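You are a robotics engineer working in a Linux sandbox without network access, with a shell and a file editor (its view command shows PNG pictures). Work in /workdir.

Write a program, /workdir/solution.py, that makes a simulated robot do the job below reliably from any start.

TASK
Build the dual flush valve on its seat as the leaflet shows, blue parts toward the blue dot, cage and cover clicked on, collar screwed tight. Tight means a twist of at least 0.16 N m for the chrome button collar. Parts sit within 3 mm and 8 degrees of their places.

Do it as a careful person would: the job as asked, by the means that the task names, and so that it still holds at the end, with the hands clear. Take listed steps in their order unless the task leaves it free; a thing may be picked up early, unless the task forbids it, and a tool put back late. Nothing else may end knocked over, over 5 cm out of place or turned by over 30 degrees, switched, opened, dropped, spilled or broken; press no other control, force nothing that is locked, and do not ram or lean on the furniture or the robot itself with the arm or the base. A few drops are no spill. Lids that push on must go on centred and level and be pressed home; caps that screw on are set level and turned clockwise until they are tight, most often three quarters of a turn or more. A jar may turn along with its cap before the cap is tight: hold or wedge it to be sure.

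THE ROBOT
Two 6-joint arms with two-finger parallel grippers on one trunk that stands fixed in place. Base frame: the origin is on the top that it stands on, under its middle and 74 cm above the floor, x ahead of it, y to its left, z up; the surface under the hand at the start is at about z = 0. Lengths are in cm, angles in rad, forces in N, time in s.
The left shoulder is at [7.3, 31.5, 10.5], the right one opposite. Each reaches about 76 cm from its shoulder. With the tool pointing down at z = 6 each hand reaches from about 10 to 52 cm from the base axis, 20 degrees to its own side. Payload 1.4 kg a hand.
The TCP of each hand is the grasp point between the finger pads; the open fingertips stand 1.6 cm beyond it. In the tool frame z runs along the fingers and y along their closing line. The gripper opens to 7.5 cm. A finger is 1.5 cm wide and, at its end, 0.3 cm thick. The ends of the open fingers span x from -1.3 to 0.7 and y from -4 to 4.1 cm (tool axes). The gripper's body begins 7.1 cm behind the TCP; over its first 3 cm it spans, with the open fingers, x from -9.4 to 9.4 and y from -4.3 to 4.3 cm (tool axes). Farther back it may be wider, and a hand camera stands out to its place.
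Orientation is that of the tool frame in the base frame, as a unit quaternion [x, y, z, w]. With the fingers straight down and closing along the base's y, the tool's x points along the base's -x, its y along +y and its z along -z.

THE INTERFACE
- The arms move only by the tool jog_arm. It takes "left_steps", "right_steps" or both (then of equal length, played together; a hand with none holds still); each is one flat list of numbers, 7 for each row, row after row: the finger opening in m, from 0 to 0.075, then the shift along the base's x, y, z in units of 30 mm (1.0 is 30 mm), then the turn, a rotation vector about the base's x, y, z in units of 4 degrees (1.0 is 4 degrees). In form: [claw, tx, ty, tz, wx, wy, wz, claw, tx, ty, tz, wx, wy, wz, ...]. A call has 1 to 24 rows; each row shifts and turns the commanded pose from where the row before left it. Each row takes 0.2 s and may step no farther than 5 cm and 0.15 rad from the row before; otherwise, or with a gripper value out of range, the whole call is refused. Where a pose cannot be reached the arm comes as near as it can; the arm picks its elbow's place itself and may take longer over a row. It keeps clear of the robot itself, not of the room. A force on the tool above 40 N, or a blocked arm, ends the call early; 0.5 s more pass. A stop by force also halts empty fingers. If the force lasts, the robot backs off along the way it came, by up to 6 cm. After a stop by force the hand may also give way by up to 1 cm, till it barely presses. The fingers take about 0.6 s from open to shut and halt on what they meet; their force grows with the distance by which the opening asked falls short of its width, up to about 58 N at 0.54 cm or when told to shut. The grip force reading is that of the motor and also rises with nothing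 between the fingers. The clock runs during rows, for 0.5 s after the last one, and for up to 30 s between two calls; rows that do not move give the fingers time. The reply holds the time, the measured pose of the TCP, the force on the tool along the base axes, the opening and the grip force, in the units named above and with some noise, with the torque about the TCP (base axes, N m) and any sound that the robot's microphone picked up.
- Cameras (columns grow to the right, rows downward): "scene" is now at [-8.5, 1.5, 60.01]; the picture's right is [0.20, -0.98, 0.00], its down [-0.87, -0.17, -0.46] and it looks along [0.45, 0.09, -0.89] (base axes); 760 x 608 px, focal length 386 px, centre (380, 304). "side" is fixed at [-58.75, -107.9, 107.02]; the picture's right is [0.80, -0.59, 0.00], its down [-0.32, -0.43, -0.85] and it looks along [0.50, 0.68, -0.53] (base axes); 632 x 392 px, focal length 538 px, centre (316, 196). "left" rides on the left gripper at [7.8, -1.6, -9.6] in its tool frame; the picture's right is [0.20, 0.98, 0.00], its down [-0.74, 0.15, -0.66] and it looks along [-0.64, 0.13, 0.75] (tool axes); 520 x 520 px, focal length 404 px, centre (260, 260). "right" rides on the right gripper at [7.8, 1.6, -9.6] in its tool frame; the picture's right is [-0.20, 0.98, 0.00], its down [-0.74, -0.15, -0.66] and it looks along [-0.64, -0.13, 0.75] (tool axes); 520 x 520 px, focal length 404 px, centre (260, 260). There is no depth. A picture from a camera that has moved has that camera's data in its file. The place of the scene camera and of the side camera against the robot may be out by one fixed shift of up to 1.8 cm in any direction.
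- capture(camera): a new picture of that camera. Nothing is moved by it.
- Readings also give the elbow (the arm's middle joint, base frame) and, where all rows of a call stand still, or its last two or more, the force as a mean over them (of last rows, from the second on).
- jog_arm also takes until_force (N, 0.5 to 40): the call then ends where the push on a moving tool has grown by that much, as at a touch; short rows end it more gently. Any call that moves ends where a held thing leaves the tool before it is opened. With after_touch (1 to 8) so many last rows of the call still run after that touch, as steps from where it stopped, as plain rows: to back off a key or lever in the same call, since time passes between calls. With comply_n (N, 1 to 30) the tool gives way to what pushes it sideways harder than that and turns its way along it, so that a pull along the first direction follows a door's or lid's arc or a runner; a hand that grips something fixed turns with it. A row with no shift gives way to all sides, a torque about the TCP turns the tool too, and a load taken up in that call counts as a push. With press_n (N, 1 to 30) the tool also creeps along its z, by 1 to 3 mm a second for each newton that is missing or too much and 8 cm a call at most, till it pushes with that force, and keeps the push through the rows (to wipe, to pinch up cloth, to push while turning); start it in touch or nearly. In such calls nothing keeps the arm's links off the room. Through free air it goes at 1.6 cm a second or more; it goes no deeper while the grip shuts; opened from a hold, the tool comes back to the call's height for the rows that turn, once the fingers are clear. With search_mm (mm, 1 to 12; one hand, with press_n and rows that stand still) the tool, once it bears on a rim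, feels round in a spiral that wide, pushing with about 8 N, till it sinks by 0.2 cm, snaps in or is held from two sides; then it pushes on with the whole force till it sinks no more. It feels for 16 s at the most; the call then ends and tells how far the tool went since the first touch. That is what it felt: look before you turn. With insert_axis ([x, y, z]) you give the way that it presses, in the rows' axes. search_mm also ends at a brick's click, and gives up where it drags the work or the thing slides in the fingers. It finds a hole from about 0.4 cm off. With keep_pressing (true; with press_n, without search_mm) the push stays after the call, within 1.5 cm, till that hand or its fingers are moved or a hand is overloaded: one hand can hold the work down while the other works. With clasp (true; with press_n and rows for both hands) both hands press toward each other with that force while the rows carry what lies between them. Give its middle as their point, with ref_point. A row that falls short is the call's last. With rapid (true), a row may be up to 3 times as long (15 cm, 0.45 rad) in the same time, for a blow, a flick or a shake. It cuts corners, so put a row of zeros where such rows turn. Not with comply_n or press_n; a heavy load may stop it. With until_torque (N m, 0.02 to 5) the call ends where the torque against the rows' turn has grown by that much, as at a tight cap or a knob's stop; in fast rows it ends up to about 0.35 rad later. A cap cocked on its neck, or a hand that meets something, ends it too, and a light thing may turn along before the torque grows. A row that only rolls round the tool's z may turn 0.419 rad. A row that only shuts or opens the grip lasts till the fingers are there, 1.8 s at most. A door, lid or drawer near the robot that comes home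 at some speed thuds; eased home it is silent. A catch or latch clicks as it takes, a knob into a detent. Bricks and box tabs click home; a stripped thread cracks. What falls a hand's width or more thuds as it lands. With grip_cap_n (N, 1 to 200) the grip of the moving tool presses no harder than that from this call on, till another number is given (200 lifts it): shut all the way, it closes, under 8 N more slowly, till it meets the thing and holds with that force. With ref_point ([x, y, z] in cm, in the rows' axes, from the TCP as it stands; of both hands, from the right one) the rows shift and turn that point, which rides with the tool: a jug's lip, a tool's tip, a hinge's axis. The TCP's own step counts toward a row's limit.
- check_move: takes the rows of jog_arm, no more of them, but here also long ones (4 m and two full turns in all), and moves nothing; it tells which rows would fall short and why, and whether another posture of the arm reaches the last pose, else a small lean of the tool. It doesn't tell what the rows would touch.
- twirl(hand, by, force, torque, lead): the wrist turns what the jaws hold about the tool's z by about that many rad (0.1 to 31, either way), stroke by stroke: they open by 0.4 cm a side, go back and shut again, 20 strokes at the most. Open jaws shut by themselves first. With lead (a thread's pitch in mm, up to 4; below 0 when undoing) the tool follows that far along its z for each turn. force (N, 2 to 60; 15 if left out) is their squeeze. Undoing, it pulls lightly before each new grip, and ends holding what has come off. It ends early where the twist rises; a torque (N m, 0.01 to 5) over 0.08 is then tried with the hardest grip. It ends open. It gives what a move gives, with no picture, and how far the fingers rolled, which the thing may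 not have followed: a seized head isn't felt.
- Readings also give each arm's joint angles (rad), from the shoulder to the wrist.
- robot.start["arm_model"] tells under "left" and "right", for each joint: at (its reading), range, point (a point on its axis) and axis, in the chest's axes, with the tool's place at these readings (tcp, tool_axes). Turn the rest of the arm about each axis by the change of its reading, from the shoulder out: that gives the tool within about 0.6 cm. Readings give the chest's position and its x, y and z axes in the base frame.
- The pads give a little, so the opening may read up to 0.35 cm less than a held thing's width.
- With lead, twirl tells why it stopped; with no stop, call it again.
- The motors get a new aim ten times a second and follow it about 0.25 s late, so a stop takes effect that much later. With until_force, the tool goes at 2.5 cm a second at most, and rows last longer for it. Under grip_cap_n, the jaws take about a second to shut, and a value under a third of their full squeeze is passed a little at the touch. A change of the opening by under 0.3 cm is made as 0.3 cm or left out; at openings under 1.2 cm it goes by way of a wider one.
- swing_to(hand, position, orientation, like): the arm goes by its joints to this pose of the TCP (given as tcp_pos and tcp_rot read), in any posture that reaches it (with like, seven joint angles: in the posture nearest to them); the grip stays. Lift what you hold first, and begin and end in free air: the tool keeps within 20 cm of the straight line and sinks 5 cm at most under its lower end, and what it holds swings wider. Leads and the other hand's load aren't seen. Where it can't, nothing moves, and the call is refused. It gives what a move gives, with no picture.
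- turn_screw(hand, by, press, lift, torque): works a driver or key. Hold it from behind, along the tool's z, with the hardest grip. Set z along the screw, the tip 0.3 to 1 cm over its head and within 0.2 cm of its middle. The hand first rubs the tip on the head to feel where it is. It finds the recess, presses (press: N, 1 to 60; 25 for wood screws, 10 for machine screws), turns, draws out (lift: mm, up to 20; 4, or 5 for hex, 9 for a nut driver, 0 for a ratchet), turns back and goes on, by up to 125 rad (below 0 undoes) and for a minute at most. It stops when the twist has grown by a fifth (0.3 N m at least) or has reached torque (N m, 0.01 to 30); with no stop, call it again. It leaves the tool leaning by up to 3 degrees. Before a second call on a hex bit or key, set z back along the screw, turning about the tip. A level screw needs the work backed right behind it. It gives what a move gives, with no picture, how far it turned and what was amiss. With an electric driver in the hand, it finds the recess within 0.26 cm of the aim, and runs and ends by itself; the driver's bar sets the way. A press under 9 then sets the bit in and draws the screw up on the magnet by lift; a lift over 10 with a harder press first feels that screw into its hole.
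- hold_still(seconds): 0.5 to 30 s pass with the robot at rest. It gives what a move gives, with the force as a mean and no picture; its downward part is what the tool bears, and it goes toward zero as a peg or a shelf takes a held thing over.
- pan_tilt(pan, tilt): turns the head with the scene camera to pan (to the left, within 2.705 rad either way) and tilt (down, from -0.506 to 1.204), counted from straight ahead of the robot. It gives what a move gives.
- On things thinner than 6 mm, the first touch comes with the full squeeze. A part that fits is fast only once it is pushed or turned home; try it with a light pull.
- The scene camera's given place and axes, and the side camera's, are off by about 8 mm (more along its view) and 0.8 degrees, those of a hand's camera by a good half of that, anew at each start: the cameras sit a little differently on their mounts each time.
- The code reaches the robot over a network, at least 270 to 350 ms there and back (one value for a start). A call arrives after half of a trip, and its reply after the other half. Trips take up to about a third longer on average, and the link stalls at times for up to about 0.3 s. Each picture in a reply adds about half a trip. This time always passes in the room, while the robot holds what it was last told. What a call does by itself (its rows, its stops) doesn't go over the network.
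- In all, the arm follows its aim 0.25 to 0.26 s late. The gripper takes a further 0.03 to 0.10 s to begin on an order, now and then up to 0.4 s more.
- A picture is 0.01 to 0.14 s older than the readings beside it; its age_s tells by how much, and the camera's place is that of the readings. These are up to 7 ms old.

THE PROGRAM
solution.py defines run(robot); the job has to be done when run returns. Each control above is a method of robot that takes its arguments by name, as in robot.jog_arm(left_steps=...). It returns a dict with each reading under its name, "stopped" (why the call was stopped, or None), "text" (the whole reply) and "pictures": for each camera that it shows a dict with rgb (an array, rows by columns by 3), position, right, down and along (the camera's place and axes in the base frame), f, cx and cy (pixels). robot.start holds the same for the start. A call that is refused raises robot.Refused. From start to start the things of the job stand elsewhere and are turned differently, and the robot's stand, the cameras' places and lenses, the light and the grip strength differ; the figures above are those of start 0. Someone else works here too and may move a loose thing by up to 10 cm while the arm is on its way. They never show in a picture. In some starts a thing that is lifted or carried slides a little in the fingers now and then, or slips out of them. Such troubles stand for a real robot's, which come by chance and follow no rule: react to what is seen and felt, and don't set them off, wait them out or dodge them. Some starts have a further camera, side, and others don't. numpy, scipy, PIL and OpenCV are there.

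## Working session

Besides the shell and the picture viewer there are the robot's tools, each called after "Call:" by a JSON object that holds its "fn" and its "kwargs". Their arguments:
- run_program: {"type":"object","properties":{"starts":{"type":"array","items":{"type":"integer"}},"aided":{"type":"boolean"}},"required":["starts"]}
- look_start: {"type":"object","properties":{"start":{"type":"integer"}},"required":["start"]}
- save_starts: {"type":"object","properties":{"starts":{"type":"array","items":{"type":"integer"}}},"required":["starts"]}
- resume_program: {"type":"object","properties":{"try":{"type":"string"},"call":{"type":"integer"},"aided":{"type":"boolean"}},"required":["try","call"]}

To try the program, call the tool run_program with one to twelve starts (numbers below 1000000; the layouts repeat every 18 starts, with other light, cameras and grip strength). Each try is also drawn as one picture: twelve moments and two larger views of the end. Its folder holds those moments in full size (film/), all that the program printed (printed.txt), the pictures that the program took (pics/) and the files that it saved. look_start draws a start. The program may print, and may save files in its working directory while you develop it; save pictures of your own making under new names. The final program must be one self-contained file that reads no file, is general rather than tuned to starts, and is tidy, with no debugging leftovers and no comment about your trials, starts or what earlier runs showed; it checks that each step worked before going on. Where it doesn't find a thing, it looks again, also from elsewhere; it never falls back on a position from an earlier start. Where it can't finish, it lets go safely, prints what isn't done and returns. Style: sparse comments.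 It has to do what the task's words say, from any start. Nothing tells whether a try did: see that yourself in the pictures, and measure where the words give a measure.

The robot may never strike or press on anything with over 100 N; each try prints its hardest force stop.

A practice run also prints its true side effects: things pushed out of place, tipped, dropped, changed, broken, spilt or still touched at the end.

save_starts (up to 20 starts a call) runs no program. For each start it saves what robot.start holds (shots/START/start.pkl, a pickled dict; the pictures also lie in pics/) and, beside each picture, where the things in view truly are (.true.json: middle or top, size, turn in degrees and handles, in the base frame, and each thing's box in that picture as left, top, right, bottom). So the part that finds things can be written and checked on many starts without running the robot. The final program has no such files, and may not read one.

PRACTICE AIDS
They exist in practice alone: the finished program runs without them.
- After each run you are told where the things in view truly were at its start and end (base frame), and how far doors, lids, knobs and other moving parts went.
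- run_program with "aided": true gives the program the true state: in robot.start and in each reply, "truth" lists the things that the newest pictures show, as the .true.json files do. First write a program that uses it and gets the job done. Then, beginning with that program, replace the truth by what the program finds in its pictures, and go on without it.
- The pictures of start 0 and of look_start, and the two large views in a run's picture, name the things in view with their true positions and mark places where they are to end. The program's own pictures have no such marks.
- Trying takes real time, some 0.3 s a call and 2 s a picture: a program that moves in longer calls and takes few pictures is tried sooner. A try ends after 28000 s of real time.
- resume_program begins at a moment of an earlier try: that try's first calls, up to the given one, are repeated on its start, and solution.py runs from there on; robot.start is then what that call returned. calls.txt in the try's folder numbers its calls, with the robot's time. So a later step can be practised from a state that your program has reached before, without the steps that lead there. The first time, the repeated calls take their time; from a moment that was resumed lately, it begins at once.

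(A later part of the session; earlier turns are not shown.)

```bash
cd /workdir && cat src/d_fit.py src/e_kin.py src/f_find.py
```

```text
# ---------------------------------------------------------------- fitting models to pictures

def tint(rgb):
    x = np.log(np.maximum(rgb, 0) + 8.0)
    return np.stack([x[..., 0] - x[..., 1], x[..., 1] - x[..., 2], x.mean(-1)], -1)


class View:
    """A picture with its camera's pose T, which a fit may refine."""

    def __init__(self, picture, T=None):
        self.rgb = np.ascontiguousarray(picture["rgb"])
        self.f, self.centre = picture["f"], np.array([picture["cx"], picture["cy"]]) - 0.5
        u, _, v = np.linalg.svd(np.array([picture["right"], picture["down"], picture["along"]], float).T)
        self.T = pose(u @ v, picture["position"]) if T is None else T
        self.size = np.array(self.rgb.shape[1::-1])
        self.smooth = cv2.GaussianBlur(self.rgb.astype(np.float32), (0, 0), 0.6)
        self.screens, self.balls, self.arm = [], np.zeros((0, 4)), None
        c = tint(self.smooth[::6, ::6].reshape(-1, 3))
        brown = (np.abs(c[:, :2] - TINT[TABLE, :2]) < 0.2).all(1) & (c[:, 0] > 0.75 * c[:, 1])
        self.bias = np.array([0, 0, 4.5])
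        if brown.sum() > 200:
            self.bias = np.median(c[brown], 0) - TINT[TABLE]

    def project(self, P):
        c = (np.asarray(P, float) - self.T[:3, 3]) @ self.T[:3, :3]
        return self.centre + self.f * c[..., :2] / np.maximum(c[..., 2:], 0.5)

    def rays(self, px):
        d = (np.asarray(px, float) - self.centre) / self.f
        return unit(np.concatenate([d, np.ones(d.shape[:-1] + (1,))], -1)) @ self.T[:3, :3].T

    def ground(self, px, z=0.0):
        d = self.rays(px)
        return self.T[:3, 3] + d * ((z - self.T[2, 3]) / np.minimum(d[..., 2:], -1e-3))

    def inside(self, px, border=2):
        return ((px > border) & (px < self.size - 1 - border)).all(-1)

    def sample(self, px):
        px = np.asarray(px, np.float32)
        flat = px.reshape(len(px), -1, 2)
        return cv2.remap(self.smooth, flat, None, cv2.INTER_LINEAR, borderMode=cv2.BORDER_REPLICATE).reshape(
            px.shape[:-1] + (3,))

    def hidden(self, P):
        """Which points lie behind the robot's links."""
        eye = self.T[:3, 3]
        rays, to = unit(P - eye), self.balls[:, :3] - eye
        ahead = rays @ to.T
        near = (to ** 2).sum(1) - ahead ** 2 < self.balls[:, 3] ** 2
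        return (near & (ahead > 0) & (ahead < np.linalg.norm(P - eye, axis=1)[:, None])).any(1)

    def scenery(self, bodies):
        return list(bodies) + [Body(shape, self.T @ T) for shape, T in self.screens]


class Edges:
    """The visible edges of one body in one view, and the picture's edges that may match them."""

    def __init__(self, view, body, bodies):
        self.view, self.body = view, body
        eye = view.T[:3, 3]
        local, along = body.shape.edges(move(inv(body.T), eye))
        P = move(body.T, local)
        px = view.project(P)
        step = (view.project(P + 0.01 * along @ body.T[:3, :3].T) - px) * 100
        length = np.linalg.norm(step, axis=1)
        k = np.flatnonzero(view.inside(px, 3) & (length > 0.25) & ((P - eye) @ view.T[:3, 2] > 2))
        k = k[~view.hidden(P[k])]
        scenery = view.scenery(bodies)
        depth = np.linalg.norm(P[k] - eye, axis=1)
        seen = cast(scenery, eye, unit(P[k] - eye))[0] > depth - 0.05
        k, depth = k[seen], depth[seen]
        across = unit(step[k])[:, ::-1] * [1, -1]
        reach = np.minimum(0.5, 0.03 * view.f / depth)[:, None]
        (da, ma, na, _), (db, mb, nb, _) = (cast(scenery, eye, view.rays(px[k] + s * reach * across)) for s in (-1, 1))
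        apart = np.abs(da - db) > 0.5
        real = ((ma != mb) | apart | ((na * nb).sum(1) < 0.85)) & (np.minimum(da, db) > depth - 0.6)
        self.index, self.local, self.px, self.across = k[real], local[k[real]], px[k[real]], across[real]
        self.sides = np.c_[ma, mb][real]
        self.front = (db < da)[real].astype(int)
        self.apart = apart[real]
        self.rise = (nb[:, 2] - na[:, 2])[real]
        plain = (ma == mb)[real]
        self.weight = np.minimum(length[self.index] / 4, 1.5) * np.where(plain, 0.35, 1.0)

    def strength(self, colours, spread):
        """How well colour profiles across the edges (last but one axis) look like these edges at each step."""
        d = np.diff(colours, axis=-2)
        light = d.mean(-1)
        size = np.sqrt(light ** 2 + ((d - light[..., None]) ** 2).sum(-1))
        c = tint(colours) - self.view.bias
        n = colours.shape[-2]
        at = np.arange(n - 1)
        a, b = c[:, np.maximum(at - spread + 1, 0)], c[:, np.minimum(at + spread, n - 1)]
        want_a, want_b = TINT[self.sides[:, 0]][:, None], TINT[self.sides[:, 1]][:, None]
        scale = np.array([1, 1, 0.3])
        want, got = (want_b - want_a) * scale, (b - a) * scale
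        share = (want * got).sum(-1) / ((want ** 2).sum(-1) + 1e-6)
        plain = (self.sides[:, 0] == self.sides[:, 1])[:, None]
        shiny = (self.sides == CHROME).any(1)[:, None]
        shade = np.where((self.rise[:, None] * light < 0) & (np.abs(self.rise) > 0.45)[:, None], 0.35, 1.0)
        fit = np.where(shiny, 0.8, np.where(plain, shade, np.clip(share / 0.4, 0.06, 1)))
        off = [np.linalg.norm((x - w)[..., :2], axis=-1) / (0.22 + 0.5 * np.linalg.norm(w[..., :2], axis=-1))
               for x, w in ((a, want_a), (b, want_b))]
        own = np.where(plain, np.maximum(*off), np.where(self.front[:, None] == 0, *off))
        fit = fit * np.where(shiny, 1.0, 1 / (1 + own ** 4))
        contrast = (np.abs(got[..., 2]) / 0.3 + np.linalg.norm(got[..., :2], axis=-1))
        contrast = np.minimum(contrast, size * 2 * spread / (colours[:, 1:].mean(-1) + 8) * 2)
        return size, fit * contrast ** 2 / (contrast ** 2 + 0.15 ** 2)

    def search(self, reach):
        """Keeps the best few edges within reach pixels across each model edge."""
        s = np.arange(-reach - 1.5, reach + 1.6, 0.5)
        line = self.px[:, None] + s[None, :, None] * self.across[:, None]
        side = self.across[:, None, ::-1] * [1, -1]
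        colours = sum(self.view.sample(line + t * side) for t in (-1.2, 0, 1.2)) / 3
        size, score = self.strength(colours, 3)
        size = cv2.GaussianBlur(size, (3, 1), 0)
        low, mid, high = size[:, :-2], size[:, 1:-1], size[:, 2:]
        score = np.where((mid > low) & (mid >= high), score[:, 1:-1], 0)
        where = (s[1:-2] + 0.25) + 0.25 * (low - high) / np.minimum(low - 2 * mid + high, -1e-6)
        best = np.argsort(-score * np.exp(-(where / (2 * reach)) ** 2), 1)[:, :4]
        self.score = np.take_along_axis(score, best, 1)
        self.offset = np.where(self.score > 0, np.take_along_axis(where, best, 1), 99.0)

    def misses(self):
        px = self.view.project(move(self.body.T, self.local))
        return self.offset - ((px - self.px) * self.across).sum(1)[:, None]

    def matched(self, blur):
        """Offset of each point to its likeliest edge, and the weight of that match."""
        miss = self.misses()
        w = self.score * np.exp(-0.5 * (miss / blur) ** 2)
        total = w.sum(1)
        return (w * miss).sum(1) / (total + 1e-9), self.weight * total / (total + 0.15)

    def slopes(self):
        """How the points move across their edges with a nudge of the body and of the camera."""
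        view = self.view
        P = move(self.body.T, self.local)
        c = (P - view.T[:3, 3]) @ view.T[:3, :3]
        g = np.c_[self.across, -(self.across * c[:, :2]).sum(1) / c[:, 2]] * (view.f / c[:, 2:]) @ view.T[:3, :3].T
        return np.c_[g, np.cross(P - self.body.T[:3, 3], g)], -np.c_[g, np.cross(P - view.T[:3, 3], g)]

    def support(self, blur=1.0):
        """The share of the model's edges that the picture bears out, and how much edge there is."""
        if not len(self.local):
            return 0.0, 0.0
        best = (self.score * np.exp(-0.5 * (self.misses() / blur) ** 2)).max(1)
        return float(best @ self.weight / self.weight.sum()), float(self.weight.sum())

    def best_shift(self, reach, step=1.0, most=160):
        """The shift of the whole outline in the picture, within reach pixels, that fits best."""
        k = np.argsort(-self.weight * (1 + 0.8 * np.sin(np.arange(len(self.weight)) * 2.4)))[:most]
        few = object.__new__(Edges)
        few.view = self.view
        for name in ("px", "across", "sides", "front", "rise", "weight"):
            setattr(few, name, getattr(self, name)[k])
        g = np.arange(-reach, reach + 0.1, step)
        shifts = np.stack(np.meshgrid(g, g), -1).reshape(-1, 2)
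        shifts = shifts[np.linalg.norm(shifts, axis=1) <= reach]
        side = few.across[:, ::-1] * [1, -1]
        lanes = np.arange(-reach, reach + 2.9, 3.0)
        s = np.arange(-reach - 3, reach + 3.1, 1.0)
        maps = []
        for lane in lanes:
            line = (few.px + lane * side)[:, None] + s[None, :, None] * few.across[:, None]
            maps.append(few.strength(self.view.sample(line), 2)[1])
        maps = np.stack(maps, 1).astype(np.float32)
        maps = cv2.GaussianBlur(maps.reshape(-1, len(s) - 1), (0, 0), sigmaX=max(1.0, reach / 14), sigmaY=0.01)
        maps = maps.reshape(len(k), len(lanes), -1)
        i = np.rint((side @ shifts.T + reach) / 3).astype(int)
        j = np.rint(few.across @ shifts.T + reach + 2.5).astype(int)
        total = few.weight @ maps[np.arange(len(k))[:, None], i, j] / few.weight.sum()
        best = np.argmax(total * (1 - 0.15 * (shifts ** 2).sum(1) / reach ** 2))
        return shifts[best], float(total[best])


class Tie:
    """A belief that thing.T @ handle lies at expected in the frame of base (or the base frame), within spread."""

    def __init__(self, thing, spread, base=None, handle=None, expected=None):
        self.thing, self.base, self.spread = thing, base, np.asarray(spread, float)
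        self.handle = np.eye(4) if handle is None else handle
        self.expected = self.now() if expected is None else expected

    def now(self):
        T = self.thing.T @ self.handle
        return T if self.base is None else inv(self.base.T) @ T

    def linear(self):
        """The scaled error along the expected frame's axes, and its slopes for both ends."""
        want = self.expected if self.base is None else self.base.T @ self.expected
        got = self.thing.T @ self.handle
        axes = np.kron(np.eye(2), want[:3, :3].T) / self.spread[:, None]
        slopes = {}
        for end, sign in ((self.thing, 1), (self.base, -1)):
            if end is not None:
                J = np.eye(6)
                J[:3, 3:] = np.cross(np.eye(3), got[:3, 3] - end.T[:3, 3]).T
                slopes[id(end)] = sign * axes @ J
        return axes @ gap(want, got), slopes


def spread(length, angle):
    return np.r_[np.broadcast_to(length, 3), np.broadcast_to(angle, 3) * DEG]


def fit(pairs, bodies, free, ties, reaches=(8, 4, 2.5), noise=1.0):
    """Moves the free views and bodies till the edges of each (view, body) pair match the pictures."""
    slot = {id(thing): slice(6 * i, 6 * i + 6) for i, thing in enumerate(free)}
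    for reach in reaches:
        found = [Edges(view, body, bodies) for view, body in pairs]
        used = [e for e in found if len(e.local) > 3]
        for e in used:
            e.search(reach)
        for blur in np.maximum(reach * np.array([0.6, 0.45, 0.33, 0.25, 0.25]), 0.7):
            H, g = np.eye(6 * len(free)) * 1e-4, np.zeros(6 * len(free))
            terms = []
            for e in used:
                miss, w = e.matched(blur)
                w = np.sqrt(w) / (noise * max(1.0, blur))
                terms.append((-miss * w, {id(end): J * w[:, None] for end, J in zip((e.body, e.view), e.slopes())}))
            for error, slopes in terms + [tie.linear() for tie in ties]:
                ends = [(slot[key], J) for key, J in slopes.items() if key in slot]
                for a, Ja in ends:
                    g[a] += Ja.T @ error
                    for b, Jb in ends:
                        H[a, b] += Ja.T @ Jb
            step = -np.linalg.solve(H, g)
            for thing in free:
                thing.T = nudge(thing.T, step[slot[id(thing)]])
    return found, np.linalg.inv(H)


# ---------------------------------------------------------------- kinematics

SIDE = {"left": -1, "right": 1}
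LOW = np.array([-2.58, -1.536, 0.035, -1.536, 0.035, -2.06])
HIGH = np.array([3.02, 2.06, 3.054, 1.536, 3.107, 2.06])
DOWN = np.diag([-1.0, 1.0, -1.0])
UPPER_ARM, FOREARM, WRIST, HAND = 26.4, np.array([24.5, 0, 6.0]), 7.4, np.array([4.4, 0, 16.63])


def chain(side, q):
    """The tool pose, and a point on each joint's axis with its direction, for joint angles q (... x 6)."""
    q = np.moveaxis(np.asarray(q, float), -1, 0)
    A = rz(side * q[0])
    foot = np.array([6, -30 * side, 10.5]) + 0 * A[..., 0]
    shoulder = foot + 2 * A[..., 0]
    elbow = shoulder + UPPER_ARM * (A @ ry(q[1]))[..., 2]
    wrist = elbow + A @ ry(q[1] + q[2] - PI / 2) @ FOREARM
    B = A @ ry(q[1] + q[2] + q[3] - PI)
    knuckle = wrist - WRIST * B[..., 2]
    C = B @ rx(-side * (q[4] - PI / 2))
    R = C @ rz(-side * q[5]) @ DOWN
    points = np.stack([foot, shoulder, elbow, wrist, knuckle, knuckle], -2)
    axes = np.stack([side * A[..., 2], A[..., 1], A[..., 1], A[..., 1], -side * B[..., 0], -side * C[..., 2]], -2)
    return pose(R, knuckle + R @ HAND), points, axes


def forward(side, q):
    return chain(side, q)[0]


def jacobian(side, q, point):
    _, points, axes = chain(side, q)
    return np.c_[np.cross(axes, point - points), axes].T


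def inverse(side, T):
    """Joint angles for tool poses T; they lie outside the joints' ranges where T is out of reach."""
    R = T[..., :3, :3]
    w = T[..., :3, 3] - R @ HAND - [6, -30 * side, 10.5]
    heading = np.arctan2(w[..., 1], w[..., 0])
    M = rz(-heading) @ R @ DOWN
    pitch = np.arctan2(M[..., 0, 2], M[..., 2, 2])
    r, z = np.hypot(w[..., 0], w[..., 1]) - 2 + WRIST * np.sin(pitch), w[..., 2] + WRIST * np.cos(pitch)
    fore = norm(FOREARM)
    c = (r * r + z * z - UPPER_ARM ** 2 - fore ** 2) / (2 * UPPER_ARM * fore)
    bend = np.arccos(np.clip(c, -1, 1))
    q2 = np.arctan2(r, z) - np.arctan2(fore * np.sin(bend), UPPER_ARM + fore * np.cos(bend))
    q3 = bend + np.arctan2(FOREARM[2], FOREARM[0])
    q5 = PI / 2 + side * np.arcsin(np.clip(M[..., 1, 2], -1, 1))
    q6 = -side * np.arctan2(M[..., 1, 0], M[..., 1, 1])
    return np.stack([side * heading, q2, np.where(c < 0.93, q3, -1.0), pitch + PI - q2 - q3, q5, q6], -1)


def margin(q):
    return np.minimum(q - LOW, HIGH - q).min(-1)


def tool_pose(point, heading, tilt):
    """The tool at point with level jaws, its fingers leaning by tilt from straight down toward heading."""
    return pose(rz(heading) @ ry(-np.asarray(tilt)) @ DOWN, point)


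def beads(a, b, radius, n):
    """Balls (x, y, z, radius) in a row from a to b."""
    at = np.linspace(0, 1, n)[:, None]
    centres = np.asarray(a, float)[..., None, :] * (1 - at) + np.asarray(b, float)[..., None, :] * at
    return np.concatenate([centres, np.full(centres.shape[:-1] + (1,), radius)], -1)


def carry_balls(T, balls):
    centres = move(T, balls[:, :3])
    return np.concatenate([centres, np.broadcast_to(balls[:, 3:], centres.shape[:-1] + (1,))], -1)


def arm_balls(side, q):
    """Balls that fill the arm from the shoulder to the gripper's motor."""
    T, points, axes = chain(side, q)
    _, shoulder, elbow, wrist, knuckle, _ = np.moveaxis(points, -2, 0)
    across = axes[..., 1, :]
    along = unit(wrist - elbow)
    crook = elbow + 5.5 * np.cross(along, across) + 1.5 * along
    outward = -side * axes[..., 4, :]
    return np.concatenate([beads(shoulder, elbow, 4.8, 7), beads(crook, wrist, 4.3, 7),
                           beads(wrist + 4 * outward, knuckle + 6 * outward, 3.8, 2),
                           beads(knuckle, knuckle + 6 * T[..., :3, 2], 3.5, 3)], -2)


def palm_balls(side, width):
    """Balls that fill the gripper's body and camera, in tool axes."""
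    rails = [beads((x, -3.2, -8.3), (x, 3.2, -8.3), 1.6, 4) for x in (-8.3, -5.7, -3.1, -0.5)]
    sleds = [beads((-9.2, s * (width / 2 + 1.3), -6.3), (-0.4, s * (width / 2 + 1.3), -6.3), 1.4, 5) for s in (-1, 1)]
    stalk = [beads((0.5, 0.5 * side, -11), (5, 1.2 * side, -10.5), 1.0, 3), [(8.4, 1.7 * side, -10.3, 2.2)]]
    return np.vstack(rails + sleds + stalk + [[(-8.8, 0, -11.5, 2.6)]])


def finger_balls(width):
    """Balls that fill both fingers, in tool axes."""
    rows = []
    for z, far, back in ((1.45, -0.45, 0.3), (1.0, -1.0, 0.41), (0.4, -1.55, 0.52), (-0.3, -2.25, 0.64), (-1.1, -3.0, 0.8),
                         (-2.1, -3.9, 1.2), (-3.3, -4.95, 1.7), (-4.6, -7.6, 2.25)):
        r = back / 2
        n = int((0.72 - far - back) / (0.35 + r)) + 2
        rows += [beads((0.72 - r, s * (width / 2 + r), z), (far + r, s * (width / 2 + r), z), r, n) for s in (-1, 1)]
    return np.vstack(rows)


# ---------------------------------------------------------------- finding things

def likeness(c, material, level=0.0):
    """How well tints c go with a face of this material; level runs from -1 (upright) to 1 (facing up)."""
    want = TINT[material]
    d = np.linalg.norm(c[..., :2] - want[:2], axis=-1) / (0.07 + 0.36 * norm(want[:2]))
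    light = c[..., 2] - want[2] - 0.28 * level
    if material == TABLE:
        light = np.maximum(light, 0) * 1.1
    elif material == WOOD:
        d, light = d * 1.6, light * 1.3
    elif material == CHROME:
        d, light = (d * 0.7, np.minimum(light, 0) * 1.5) if level > 0 else (d * 0.5, np.maximum(light + 0.1, 0) * 1.2)
    return 1 / (1 + (d * d + (light / 0.42) ** 2) ** 2)


def table_mask(view, bodies):
    """The pixels that show the table and neither the robot nor one of the bodies."""
    c = tint(cv2.resize(view.smooth, None, fx=0.25, fy=0.25, interpolation=cv2.INTER_AREA)) - view.bias
    px = np.stack(np.meshgrid(np.arange(c.shape[1]), np.arange(c.shape[0])), -1) * 4 + 1.5
    ground = view.ground(px)
    near = (np.abs(ground[..., :2] - (30, 0)) < (50, 110)).all(-1)
    brown = cv2.erode(((likeness(c, TABLE) > 0.8) & near).astype(np.uint8), np.ones((3, 3)))
    _, labels, stats, _ = cv2.connectedComponentsWithStats(brown)
    large = np.isin(labels, 1 + np.flatnonzero(stats[1:, 4] > 150))
    mask = np.zeros(c.shape[:2], np.uint8) if view.arm is None else near.astype(np.uint8)
    if large.any():
        cv2.fillConvexPoly(mask, cv2.convexHull(np.argwhere(large)[:, ::-1].astype(np.int32)), 1)
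    taken = cast(view.scenery(bodies), view.T[:3, 3], view.rays(px.reshape(-1, 2)))[3] >= 0
    taken = (taken | view.hidden(ground.reshape(-1, 3))).reshape(mask.shape) | (px[..., 1] > view.size[1])
    mask[cv2.dilate(taken.astype(np.uint8), cv2.getStructuringElement(cv2.MORPH_CROSS, (3, 3))) > 0] = 0
    return cv2.resize(mask, view.rgb.shape[1::-1], interpolation=cv2.INTER_NEAREST) > 0


def blobs(view, mask, thing):
    """Middles and sizes (in pixels) of patches in the thing's colour that are large enough to be it."""
    c = tint(view.smooth) - view.bias
    colour = WHITE if thing.colour == CHROME else thing.colour
    like = np.maximum(likeness(c, colour, 1), likeness(c, colour, -0.5))
    patch = like > (np.maximum(0.6, likeness(c, TABLE) + 0.2) if colour == WOOD else 0.5)
    count, _, stats, middles = cv2.connectedComponentsWithStats(
        cv2.morphologyEx((patch & mask).astype(np.uint8), cv2.MORPH_CLOSE, np.ones((3, 3))))
    found = []
    for (x, y, w, h, area), middle in zip(stats[1:], middles[1:]):
        scale = view.f / norm(view.ground(middle, 1.0) - view.T[:3, 3])
        least = 0.012 if thing.colour == CHROME else 0.06
        if area > max(5, least * (thing.shape.radius * scale) ** 2) and max(w, h) < 24 * scale:
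            found.append((area / scale ** 2, np.array([x + w / 2, y + h / 2]), max(w, h) / 2))
    return [b[1:] for b in sorted(found, key=lambda b: -b[0])[:14]]


def colour_matches(view, mask, thing, rest, middle, size):
    """Poses of the thing, resting near a patch, with how well the picture's colours bear each out."""
    height = move(rest, thing.shape.middle)[2]
    spot = view.ground(middle, height)
    scale = view.f / ((spot - view.T[:3, 3]) @ view.T[:3, 2])
    radius = thing.shape.radius * scale
    step = max(1.0, radius / 18)
    n = int(1.2 * radius / step) + 4
    m = n + int((abs(size - 0.8 * radius) + 0.3 * radius) / step) + 2
    small, wide = (middle + step * np.stack(np.meshgrid(g, g), -1) for g in (np.arange(-n, n + 1), np.arange(-m, m + 1)))
    c = tint(view.sample(wide)) - view.bias
    clear = cv2.remap(mask.astype(np.uint8), wide.astype(np.float32), None, cv2.INTER_NEAREST) > 0
    maps, found = {}, []

    def mean_likeness(where, material, level):
        if (material, level) not in maps:
            maps[material, level] = np.where(clear, likeness(c, material, level), 0.4).astype(np.float32)
        return cv2.matchTemplate(maps[material, level], where.astype(np.float32), cv2.TM_CCORR) / where.sum()

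    upright = abs(rest[2, 2]) > 0.99
    count = (1 if thing.turns == 0 else 24 // thing.turns) if upright else 24
    rays = view.rays(small.reshape(-1, 2))
    for yaw in np.arange(count) * 15 * DEG:
        T = pose(rz(yaw), spot * [1, 1, 0]) @ rest
        _, material, normal, owner = (a.reshape(small.shape[:2] + a.shape[1:]) for a in cast([Body(thing.shape, T)], view.T[:3, 3], rays))
        inside = (owner >= 0).astype(np.uint8)
        around = cv2.dilate(inside, np.ones((7, 7))) > cv2.dilate(inside, np.ones((3, 3)))
        faces = [(around, TABLE, 0)] + [((inside > 0) & (material == k) & ((normal[..., 2] > 0.45) == (level > 0)), k, level)
                                        for k in np.unique(material[inside > 0]) for level in (-1, 1)]
        faces = [(np.sqrt(face[0].sum()) * (2.5 if face[1] in (BLUE, GREEN) else 1), mean_likeness(*face))
                 for face in faces if face[0].sum() > 3]
        score = np.exp(sum(w * np.log(0.1 + 0.9 * np.maximum(s, 0)) for w, s in faces) / sum(w for w, _ in faces))
        row, column = np.unravel_index(score.argmax(), score.shape)
        found.append((score[row, column], pose(rz(yaw), view.ground(wide[row + n, column + n], height) * [1, 1, 0]) @ rest))
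    return found


def on_table(thing, rest, view):
    """The belief that the thing rests on the table, which a hand's camera may see a little too high or aslant."""
    give = 0.01 if view.arm is None else 0.4
    return Tie(thing, spread((2, 2, give), (2 * give, 2 * give, 15)), handle=inv(rest))


def find(view, thing, bodies, near=None):
    """Poses on the table where the picture may show the thing, each after its score, the best first."""
    mask = table_mask(view, bodies)
    matches, found = [], []
    for middle, size in blobs(view, mask, thing):
        if near is None or norm((view.ground(middle, 1.0) - near)[:2]) < 16:
            for rest in thing.rests:
                usual = 1.0 if rest is thing.usual else 0.85
                best = sorted(colour_matches(view, mask, thing, rest, middle, size), key=lambda m: -m[0])[:2]
                matches += [(score * usual, T, rest) for score, T in best]
    for score, T, rest in sorted(matches, key=lambda m: -m[0])[:7]:
        body = Body(thing.shape, T)
        px = max(3.0, 0.45 * view.f / norm(body.middle() - view.T[:3, 3]))
        edges, _ = fit([(view, body)], bodies + [body], [body], [on_table(body, rest, view)], (px, px / 2 + 1.5, 2))
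        found.append((score * np.sqrt(edges[0].support()[0]), body.T))
    return sorted(found, key=lambda m: -m[0])


def colour_support(view, body, bodies):
    """How well the picture's colours go with the body, and the share of the body that is in sight."""
    corners = view.project(move(body.T, body.shape.points))
    px = np.stack(np.meshgrid(*np.linspace(corners.min(0), corners.max(0), 36).T), -1).reshape(-1, 2)
    eye, rays = view.T[:3, 3], view.rays(px)
    dist, material, normal, owner = cast([body], eye, rays)
    seen = (owner == 0) & view.inside(px) & ~view.hidden(eye + rays * dist[:, None])
    seen &= cast(view.scenery([b for b in bodies if b is not body]), eye, rays)[0] > dist - 0.05
    if seen.sum() < 5:
        return 0.0, 0.0
    c = tint(view.sample(px)) - view.bias
    scores, weights = [], []
    for k in np.unique(material[seen]):
        face = c[seen & (material == k)]
        scores.append(np.max([likeness(face, k, level) for level in (-2, -1, 0, 1)], 0).mean())
        weights.append(np.sqrt(len(face)) * (2.5 if k in (BLUE, GREEN) else 1))
    return float(np.exp(np.average(np.log(0.1 + 0.9 * np.array(scores)), weights=weights))), seen.sum() / (owner == 0).sum()


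def track(view, shape, T, bodies, give, reach):
    """The pose near T, within about give, that fits the picture best, after its score."""
    body = Body(shape, T)
    bodies = bodies + [body]
    tie = Tie(body, give)
    shift_body(view, body, bodies, reach)
    edges, _ = fit([(view, body)], bodies, [body], [tie], (min(reach, 9), 5, 2.5))
    return 0.9 * colour_support(view, body, bodies)[0] * np.sqrt(edges[0].support()[0]), body.T


def find_leaflet(view, leaflet, bodies):
    """The leaflet's pose, from where its pale face meets the table."""
    c = tint(view.smooth) - view.bias
    face = cv2.GaussianBlur(likeness(c, WHITE, 0.3) - likeness(c, TABLE), (0, 0), 1.5)
    x, y, yaw = (g.ravel() for g in np.meshgrid(np.arange(42, 76, 0.7), np.arange(-45, 46, 1.0), np.arange(-24, 25, 2) * DEG))
    T = pose(rz(yaw), np.c_[x, y, 0 * x])
    along = np.linspace(-20, 20, 11)
    probes = ([(-9.2, a, 0.8) for a in along] + [(-9.65 + 0.58 * z, 20.2 * s, z) for z in (2, 5) for s in (-1, 1)],
              [(-10.8, a, 0) for a in along] + [(-9.65 + 0.58 * z, 22.2 * s, z) for z in (2, 5) for s in (-1, 1)])
    inner, outer = (np.clip(view.project(move(T, P)), 0, view.size - 1).astype(int) for P in probes)
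    score = (face[inner[..., 1], inner[..., 0]] - face[outer[..., 1], outer[..., 0]]).mean(1) / 2
    body = Body(leaflet.shape, T[score.argmax()])
    fit([(view, body)], bodies + [body], [body], [on_table(body, np.eye(4), view)], (5, 3))
    return score.max(), body.T




def outline_shift(view, body, bodies, reach):
    """The ray to the body's middle, and the ray to where the picture shows it, within reach pixels."""
    edges, px = Edges(view, body, bodies), view.project(body.middle())
    return view.rays(px), view.rays(px + (edges.best_shift(reach, 1.5)[0] if len(edges.local) > 8 else 0))


def turn_view(view, body, bodies, reach):
    believed, seen = outline_shift(view, body, bodies, reach)
    view.T = pose(turn_onto(seen, believed) @ view.T[:3, :3], view.T[:3, 3])


def shift_body(view, body, bodies, reach):
    believed, seen = outline_shift(view, body, bodies, reach)
    body.T = pose(p=(seen - believed) * norm(body.middle() - view.T[:3, 3])) @ body.T


def mount_from_fingers(view, jaws, mount):
    """Where a hand's camera sits in its tool frame, from its picture of the fingers, and how well that fits."""
    kept = view.T, view.screens
    view.T, view.screens = mount, []
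    tie, fingers = Tie(view, spread(0.7, 0.6)), Body(jaws, np.eye(4))
    believed, seen = outline_shift(view, fingers, [fingers], 45)
    view.T = pose(p=(believed - seen) * norm(mount[:3, 3])) @ mount
    edges, _ = fit([(view, fingers)], [fingers], [view], [tie], (20, 14, 9, 6, 4, 2.5), noise=2.0)
    mount, (view.T, view.screens) = view.T, kept
    return mount, edges
```

```bash
cd /workdir && cat src/g_arm.py src/h_world.py
```

```text
# ---------------------------------------------------------------- moving an arm

# The joints' friction, as half their dead band in rad, and their stiffness in N m / rad.
PLAY = np.array([6.5, 11, 10, 9, 8, 6]) / 1e3
STIFFNESS = np.array([80, 90, 85, 9, 10, 10])


class Trouble(Exception):
    """A step did not go as planned; it may be tried again after a new look."""


def windup(side, q, force):
    """How far the soft joints must be commanded past q for the tool to push straight down with force."""
    _, points, axes = chain(side, q)
    lever = forward(side, q)[..., None, :3, 3] - points
    return -force * np.cross(axes, lever)[..., 2] / 100 / STIFFNESS


class Arm:
    """One arm. Its poses and joint angles are the true ones, as far as the calibration tells them."""

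    def __init__(self, robot, name):
        self.robot, self.name, self.side = robot, name, SIDE[name]
        self.zero_error = np.zeros(6)
        self.read(robot.start)
        self.aim, self.target, self.opening = self.reading, self.q, min(self.width, 7.5)
        self.given_mount = inv(self.reading) @ View(robot.start["pictures"][name]).T
        self.mount = self.given_mount
        self.held = self.grip = None
        self.squeeze = 200

    def read(self, reply):
        self.reading = pose(quat_matrix(reply[self.name + "_tcp_rot"]), reply[self.name + "_tcp_pos"])
        self.width = reply[self.name + "_gripper_width"]
        self.force = np.array(reply.get(self.name + "_mean force", reply[self.name + "_wrist_force"]))
        self.torque = np.array(reply[self.name + "_wrist_torque"])
        self.sound = reply["text"].lower()

    @property
    def q(self):
        return inverse(self.side, self.reading) + self.zero_error

    @property
    def T(self):
        return forward(self.side, self.q)

    @property
    def aimed(self):
        return forward(self.side, self.target)

    def fingers(self):
        return Body(jaws_shape(round(self.width, 1)), self.T)

    def picture(self):
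        picture = self.robot.capture(camera=self.name)["pictures"][self.name]
        view = View(picture)
        self.reading = view.T @ inv(self.given_mount)
        view.T, view.arm, view.joints = self.T @ self.mount, self, inverse(self.side, self.reading)
        view.screens = [(self.fingers().shape, inv(self.mount))]
        view.size[1] *= 0.82
        return view

    def play(self, poses):
        """Commands the poses, one to a row."""
        steps, at = [], self.aim
        for T in poses:
            d = gap(at, T)
            n = int(max(norm(d[:3]) / 4.8, norm(d[3:]) / 0.145)) + 1
            steps, at = steps + [d / n] * n, T
        for k in range(0, len(steps), 24):
            rows = [np.r_[self.opening / 100, d[:3] / 3, d[3:] / (4 * DEG)] for d in steps[k:k + 24]]
            reply = self.robot.jog_arm(**{self.name + "_steps": np.concatenate(rows).tolist()}, grip_cap_n=self.squeeze)
            self.read(reply)
            if reply["stopped"] or "out of reach" in reply["text"]:
                self.aim, self.target = self.reading, self.q
                raise Trouble(f"the {self.name} arm stopped short ({reply['stopped'] or 'out of reach'})")
        self.aim = at

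    def follow(self, path, free=False):
        """Runs through joint angles, each joint led by its friction; in free air the lag that is left is learnt."""
        path = np.asarray(path)
        lead = PLAY * np.clip(np.diff(np.vstack([self.target, path]), axis=0) / 3e-4, -1, 1)
        commands = path - self.zero_error + lead
        travel = path[-1] - np.vstack([self.target, path])[-min(6, len(path) + 1)]
        self.play(forward(self.side, np.vstack([commands, commands[-1]])))
        self.target = path[-1]
        miss = self.q - self.target
        if free:
            share = 1.0 if np.abs(miss).max() > 0.03 else 0.5 * (travel * lead[-1] > 0.015 * PLAY)
            self.aim = forward(self.side, commands[-1] + share * miss)

    def swing(self, corners):
        """Moves through free air, straight in joint angles from corner to corner."""
        path = []
        for a, b in zip([self.target] + list(corners), corners):
            T = forward(self.side, np.linspace(a, b, 9))
            moves = np.array([gap(A, B) for A, B in zip(T, T[1:])])
            length, turn = np.linalg.norm(moves.reshape(-1, 2, 3), axis=2).sum(0)
            t = np.linspace(0, 1, int(max(length / 3, turn / 0.1, np.abs(b - a).max() / 0.1)) + 3)[1:, None]
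            path += list(a + (b - a) * (t - 0.6 * np.sin(2 * PI * t) / (2 * PI)))
        self.follow(path, free=True)

    def slide(self, T, pace=1.0):
        """Moves the tool straight to T, by pace at each row."""
        d = gap(self.aimed, T)
        n = int(max(norm(d[:3]), 20 * norm(d[3:])) / pace) + 1
        path = inverse(self.side, np.array([nudge(self.aimed, d * t) for t in np.linspace(0, 1, n + 1)[1:]]))
        if margin(path).min() < min(0.04, margin(self.target)):
            raise Trouble(f"the {self.name} arm cannot reach that far")
        self.follow(path)

    def settle(self, T, within=0.06, tries=3):
        """Comes to T precisely, with every joint arriving the way that it will turn when the tool goes down."""
        q = inverse(self.side, T)
        if margin(q) < 0.04:
            raise Trouble(f"the {self.name} arm cannot reach that far")
        down = inverse(self.side, shift(z=-1.2) @ T) - q
        run_up = np.where(down < -1e-6, -1, 1) * np.clip(np.abs(down), 0.02, 0.04)
        for _ in range(tries):
            self.follow([q - run_up, q - run_up, q - run_up / 2, q - run_up / 6, q], free=True)
            if norm(gap(self.T, T)[:3]) < within:
                break

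    def press(self, force):
        """Pushes straight down with about this force where the tool stands; 0 ends the push."""
        start = inverse(self.side, self.aim)
        wound = windup(self.side, self.target, force)
        end = self.target - self.zero_error + wound + PLAY * np.clip(wound / PLAY, -1, 1)
        path = np.linspace(start, end, int(np.abs(end - start).max() / 0.02) + 2)[1:]
        self.play(forward(self.side, np.vstack([path, end, end])))

    def jaws(self, opening, squeeze=200):
        self.opening, self.squeeze = float(np.clip(opening, 0, 7.5)), squeeze
        self.play([self.aim] * 2)
# ---------------------------------------------------------------- keeping clear

POST = np.vstack([beads((0, 0, -1), (0, 0, 3), 5.5, 2), beads((0, 0, 7), (-14, 0, 45), 3.0, 10),
                  beads((-14, 0, 50), (-9, 0, 59), 7.0, 2)])
POSTURES = np.array([(-0.25, 1.5, 1.2), (-0.9, 2.1, 1.0), (-0.6, 1.5, 1.2)])


def base_balls(side):
    return np.vstack([beads((6, -30 * side, 1), (6, -30 * side, 9), 4.6, 3),
                      beads((6, -37 * side, -3), (6, -23 * side, -3), 4.6, 6)])


def ball_gaps(balls, others):
    """The least distance from each set of balls (... x n x 4) to the others."""
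    a, b = balls[..., :3], others[:, :3]
    d = np.sqrt(np.maximum((a * a).sum(-1)[..., None] + (b * b).sum(-1) - 2 * a @ b.T, 0))
    return (d - balls[..., 3:] - others[:, 3]).min((-1, -2))


def robot_balls(arm, q, width=None):
    """Balls that fill the arm, the gripper's body and, more roughly, the fingers."""
    width = arm.width if width is None else width
    fingers = [beads((x, s * (width / 2 + 0.5), z), (-1, s * (width / 2 + 0.8), -4), 1.1, 4)
               for s in (-1, 1) for x, z in ((0, 0.8), (-5, -4))]
    hand = carry_balls(forward(arm.side, q), np.vstack([palm_balls(arm.side, width)] + fingers))
    return np.concatenate([arm_balls(arm.side, q), hand], -2)


class World:
    """The arms and the things on the table, and the room between them."""

    def __init__(self, robot, things):
        self.robot, self.things = robot, things
        self.arms = [Arm(robot, name) for name in SIDE]

    def other(self, arm):
        return self.arms[arm is self.arms[0]]

    def standing(self, *but):
        held = [arm.held for arm in self.arms]
        return [t for t in self.things if t.T is not None and t not in but and t not in held]

    def gaps(self, balls, but=()):
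        """The least distance from each set of balls to the table and to the things on it."""
        flat = balls.reshape(-1, 4)
        d = flat[:, 2] - flat[:, 3]
        for thing in self.standing(*but):
            reach = thing.shape.radius + thing.doubt + 2.5 + flat[:, 3]
            k = np.flatnonzero(((flat[:, :3] - thing.middle()) ** 2).sum(1) < reach ** 2)
            if len(k):
                local = move(inv(thing.T), flat[k, :3])
                d[k] = np.minimum(d[k], thing.shape.distance(local) - flat[k, 3] - thing.doubt)
        return d.reshape(balls.shape[:-1]).min(-1)

    def room(self, arm, q, width, but=(), other=False):
        """How much room the arm has at joint angles q (n x 6); its bulky parts count as larger than they are."""
        bulk = robot_balls(arm, q, width)
        fine = np.concatenate([bulk[:, 2:-16] + [0, 0, 0, 0.4], carry_balls(forward(arm.side, q), finger_balls(width))], 1)
        room = self.gaps(fine, but)
        room = np.minimum(room, ball_gaps(bulk, np.vstack([POST, base_balls(-arm.side)])) - 1.5)
        room = np.minimum(room, ball_gaps(bulk[:, 14:], base_balls(arm.side)) - 1.5)
        upper = bulk[:, None, :7, :3] - bulk[:, 19:, None, :3]
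        room = np.minimum(room, (np.linalg.norm(upper, axis=-1) - bulk[:, 19:, None, 3]).min((1, 2)) - 5.5)
        if other:
            other = self.other(arm)
            room = np.minimum(room, ball_gaps(bulk, robot_balls(other, other.q)) - 3.0)
        return room

    def route(self, arm, goal, high=9.0):
        """Corners of a way in joint angles to goal that keeps clear, and high between its ends, or None."""
        start, load = arm.target, None
        width = arm.width if arm.held else arm.opening
        if arm.held:
            points = arm.held.shape.points
            points = move(arm.grip, points[::len(points) // 50 + 1])
            load = np.c_[points, np.full(len(points), 0.2)]

        def survey(q):
            T = forward(arm.side, q)
            room = self.room(arm, q, width, other=True)
            if load is not None:
                balls = carry_balls(T, load)
                room = np.minimum(room, np.minimum(self.gaps(balls), ball_gaps(balls, POST)))
            return T[:, :3, 3], room

        ends, end_room = survey(np.array([start, goal]))
        known = {}

        def clear(a, b):
            key = a.tobytes() + b.tobytes()
            if key not in known:
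                at, room = survey(np.linspace(a, b, int(np.abs(b - a).max() / 0.05) + 3))
                away = at[:, None] - ends
                need = np.minimum((end_room - 0.15 + 0.2 * np.linalg.norm(away, axis=2)).min(1), 1.5)
                floor = (ends[:, 2] - 1 + 0.4 * np.maximum(np.linalg.norm(away[..., :2], axis=2) - 4, 0)).min(1)
                known[key] = (room >= need).all() and (at[:, 2] >= np.minimum(floor, high + 1.6)).all()
            return known[key]

        def lifted(q):
            return [q] + [q + share * np.r_[0, posture - q[1:4], 0, 0] for posture in POSTURES for share in (0.3, 0.6, 1)]

        def length(way):
            return sum(np.abs(b - a).max() + 0.3 * norm(b - a) + 0.3 for a, b in zip(way, way[1:]))

        ways = [[start] + [q for q in (a, b) if q is not start and q is not goal] + [goal]
                for a in lifted(start) for b in lifted(goal)]
        random = np.random.default_rng(0)
        for _ in range(150):
            middle = start + random.random() * (goal - start) + random.normal(0, 0.35, 6) - [0, 0.3, 0.1, 0.1, 0, 0]
            if margin(middle) > 0.1:
                ways += [[start, middle, goal], [start, lifted(start)[1], middle, lifted(goal)[1], goal]]
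        for way in sorted(ways, key=length):
            if all(clear(a, b) for a, b in zip(way, way[1:])):
                return way[1:]
        return self.route(arm, goal, 0.0) if high else None

    def go(self, arm, goal):
        """Takes the arm to the joint angles goal, after getting the other one out of its way if need be."""
        way = None
        if self.room(arm, goal[None], arm.opening, other=True)[0] > min(1.5, self.room(arm, goal[None], arm.opening)[0]) - 1e-6:
            way = self.route(arm, goal)
        if way is None:
            self.park(self.other(arm))
            way = self.route(arm, goal)
        if way is None:
            raise Trouble(f"no clear way for the {arm.name} arm")
        arm.swing(way)

    def park(self, arm, heading=100):
        goal = np.r_[-heading * DEG, POSTURES[1], PI / 2, 0]
        if np.abs(goal - arm.target).max() > 0.05:
            way = self.route(arm, goal)
            if way is None:
                raise Trouble(f"no clear way to park the {arm.name} arm")
            arm.swing(way)
```

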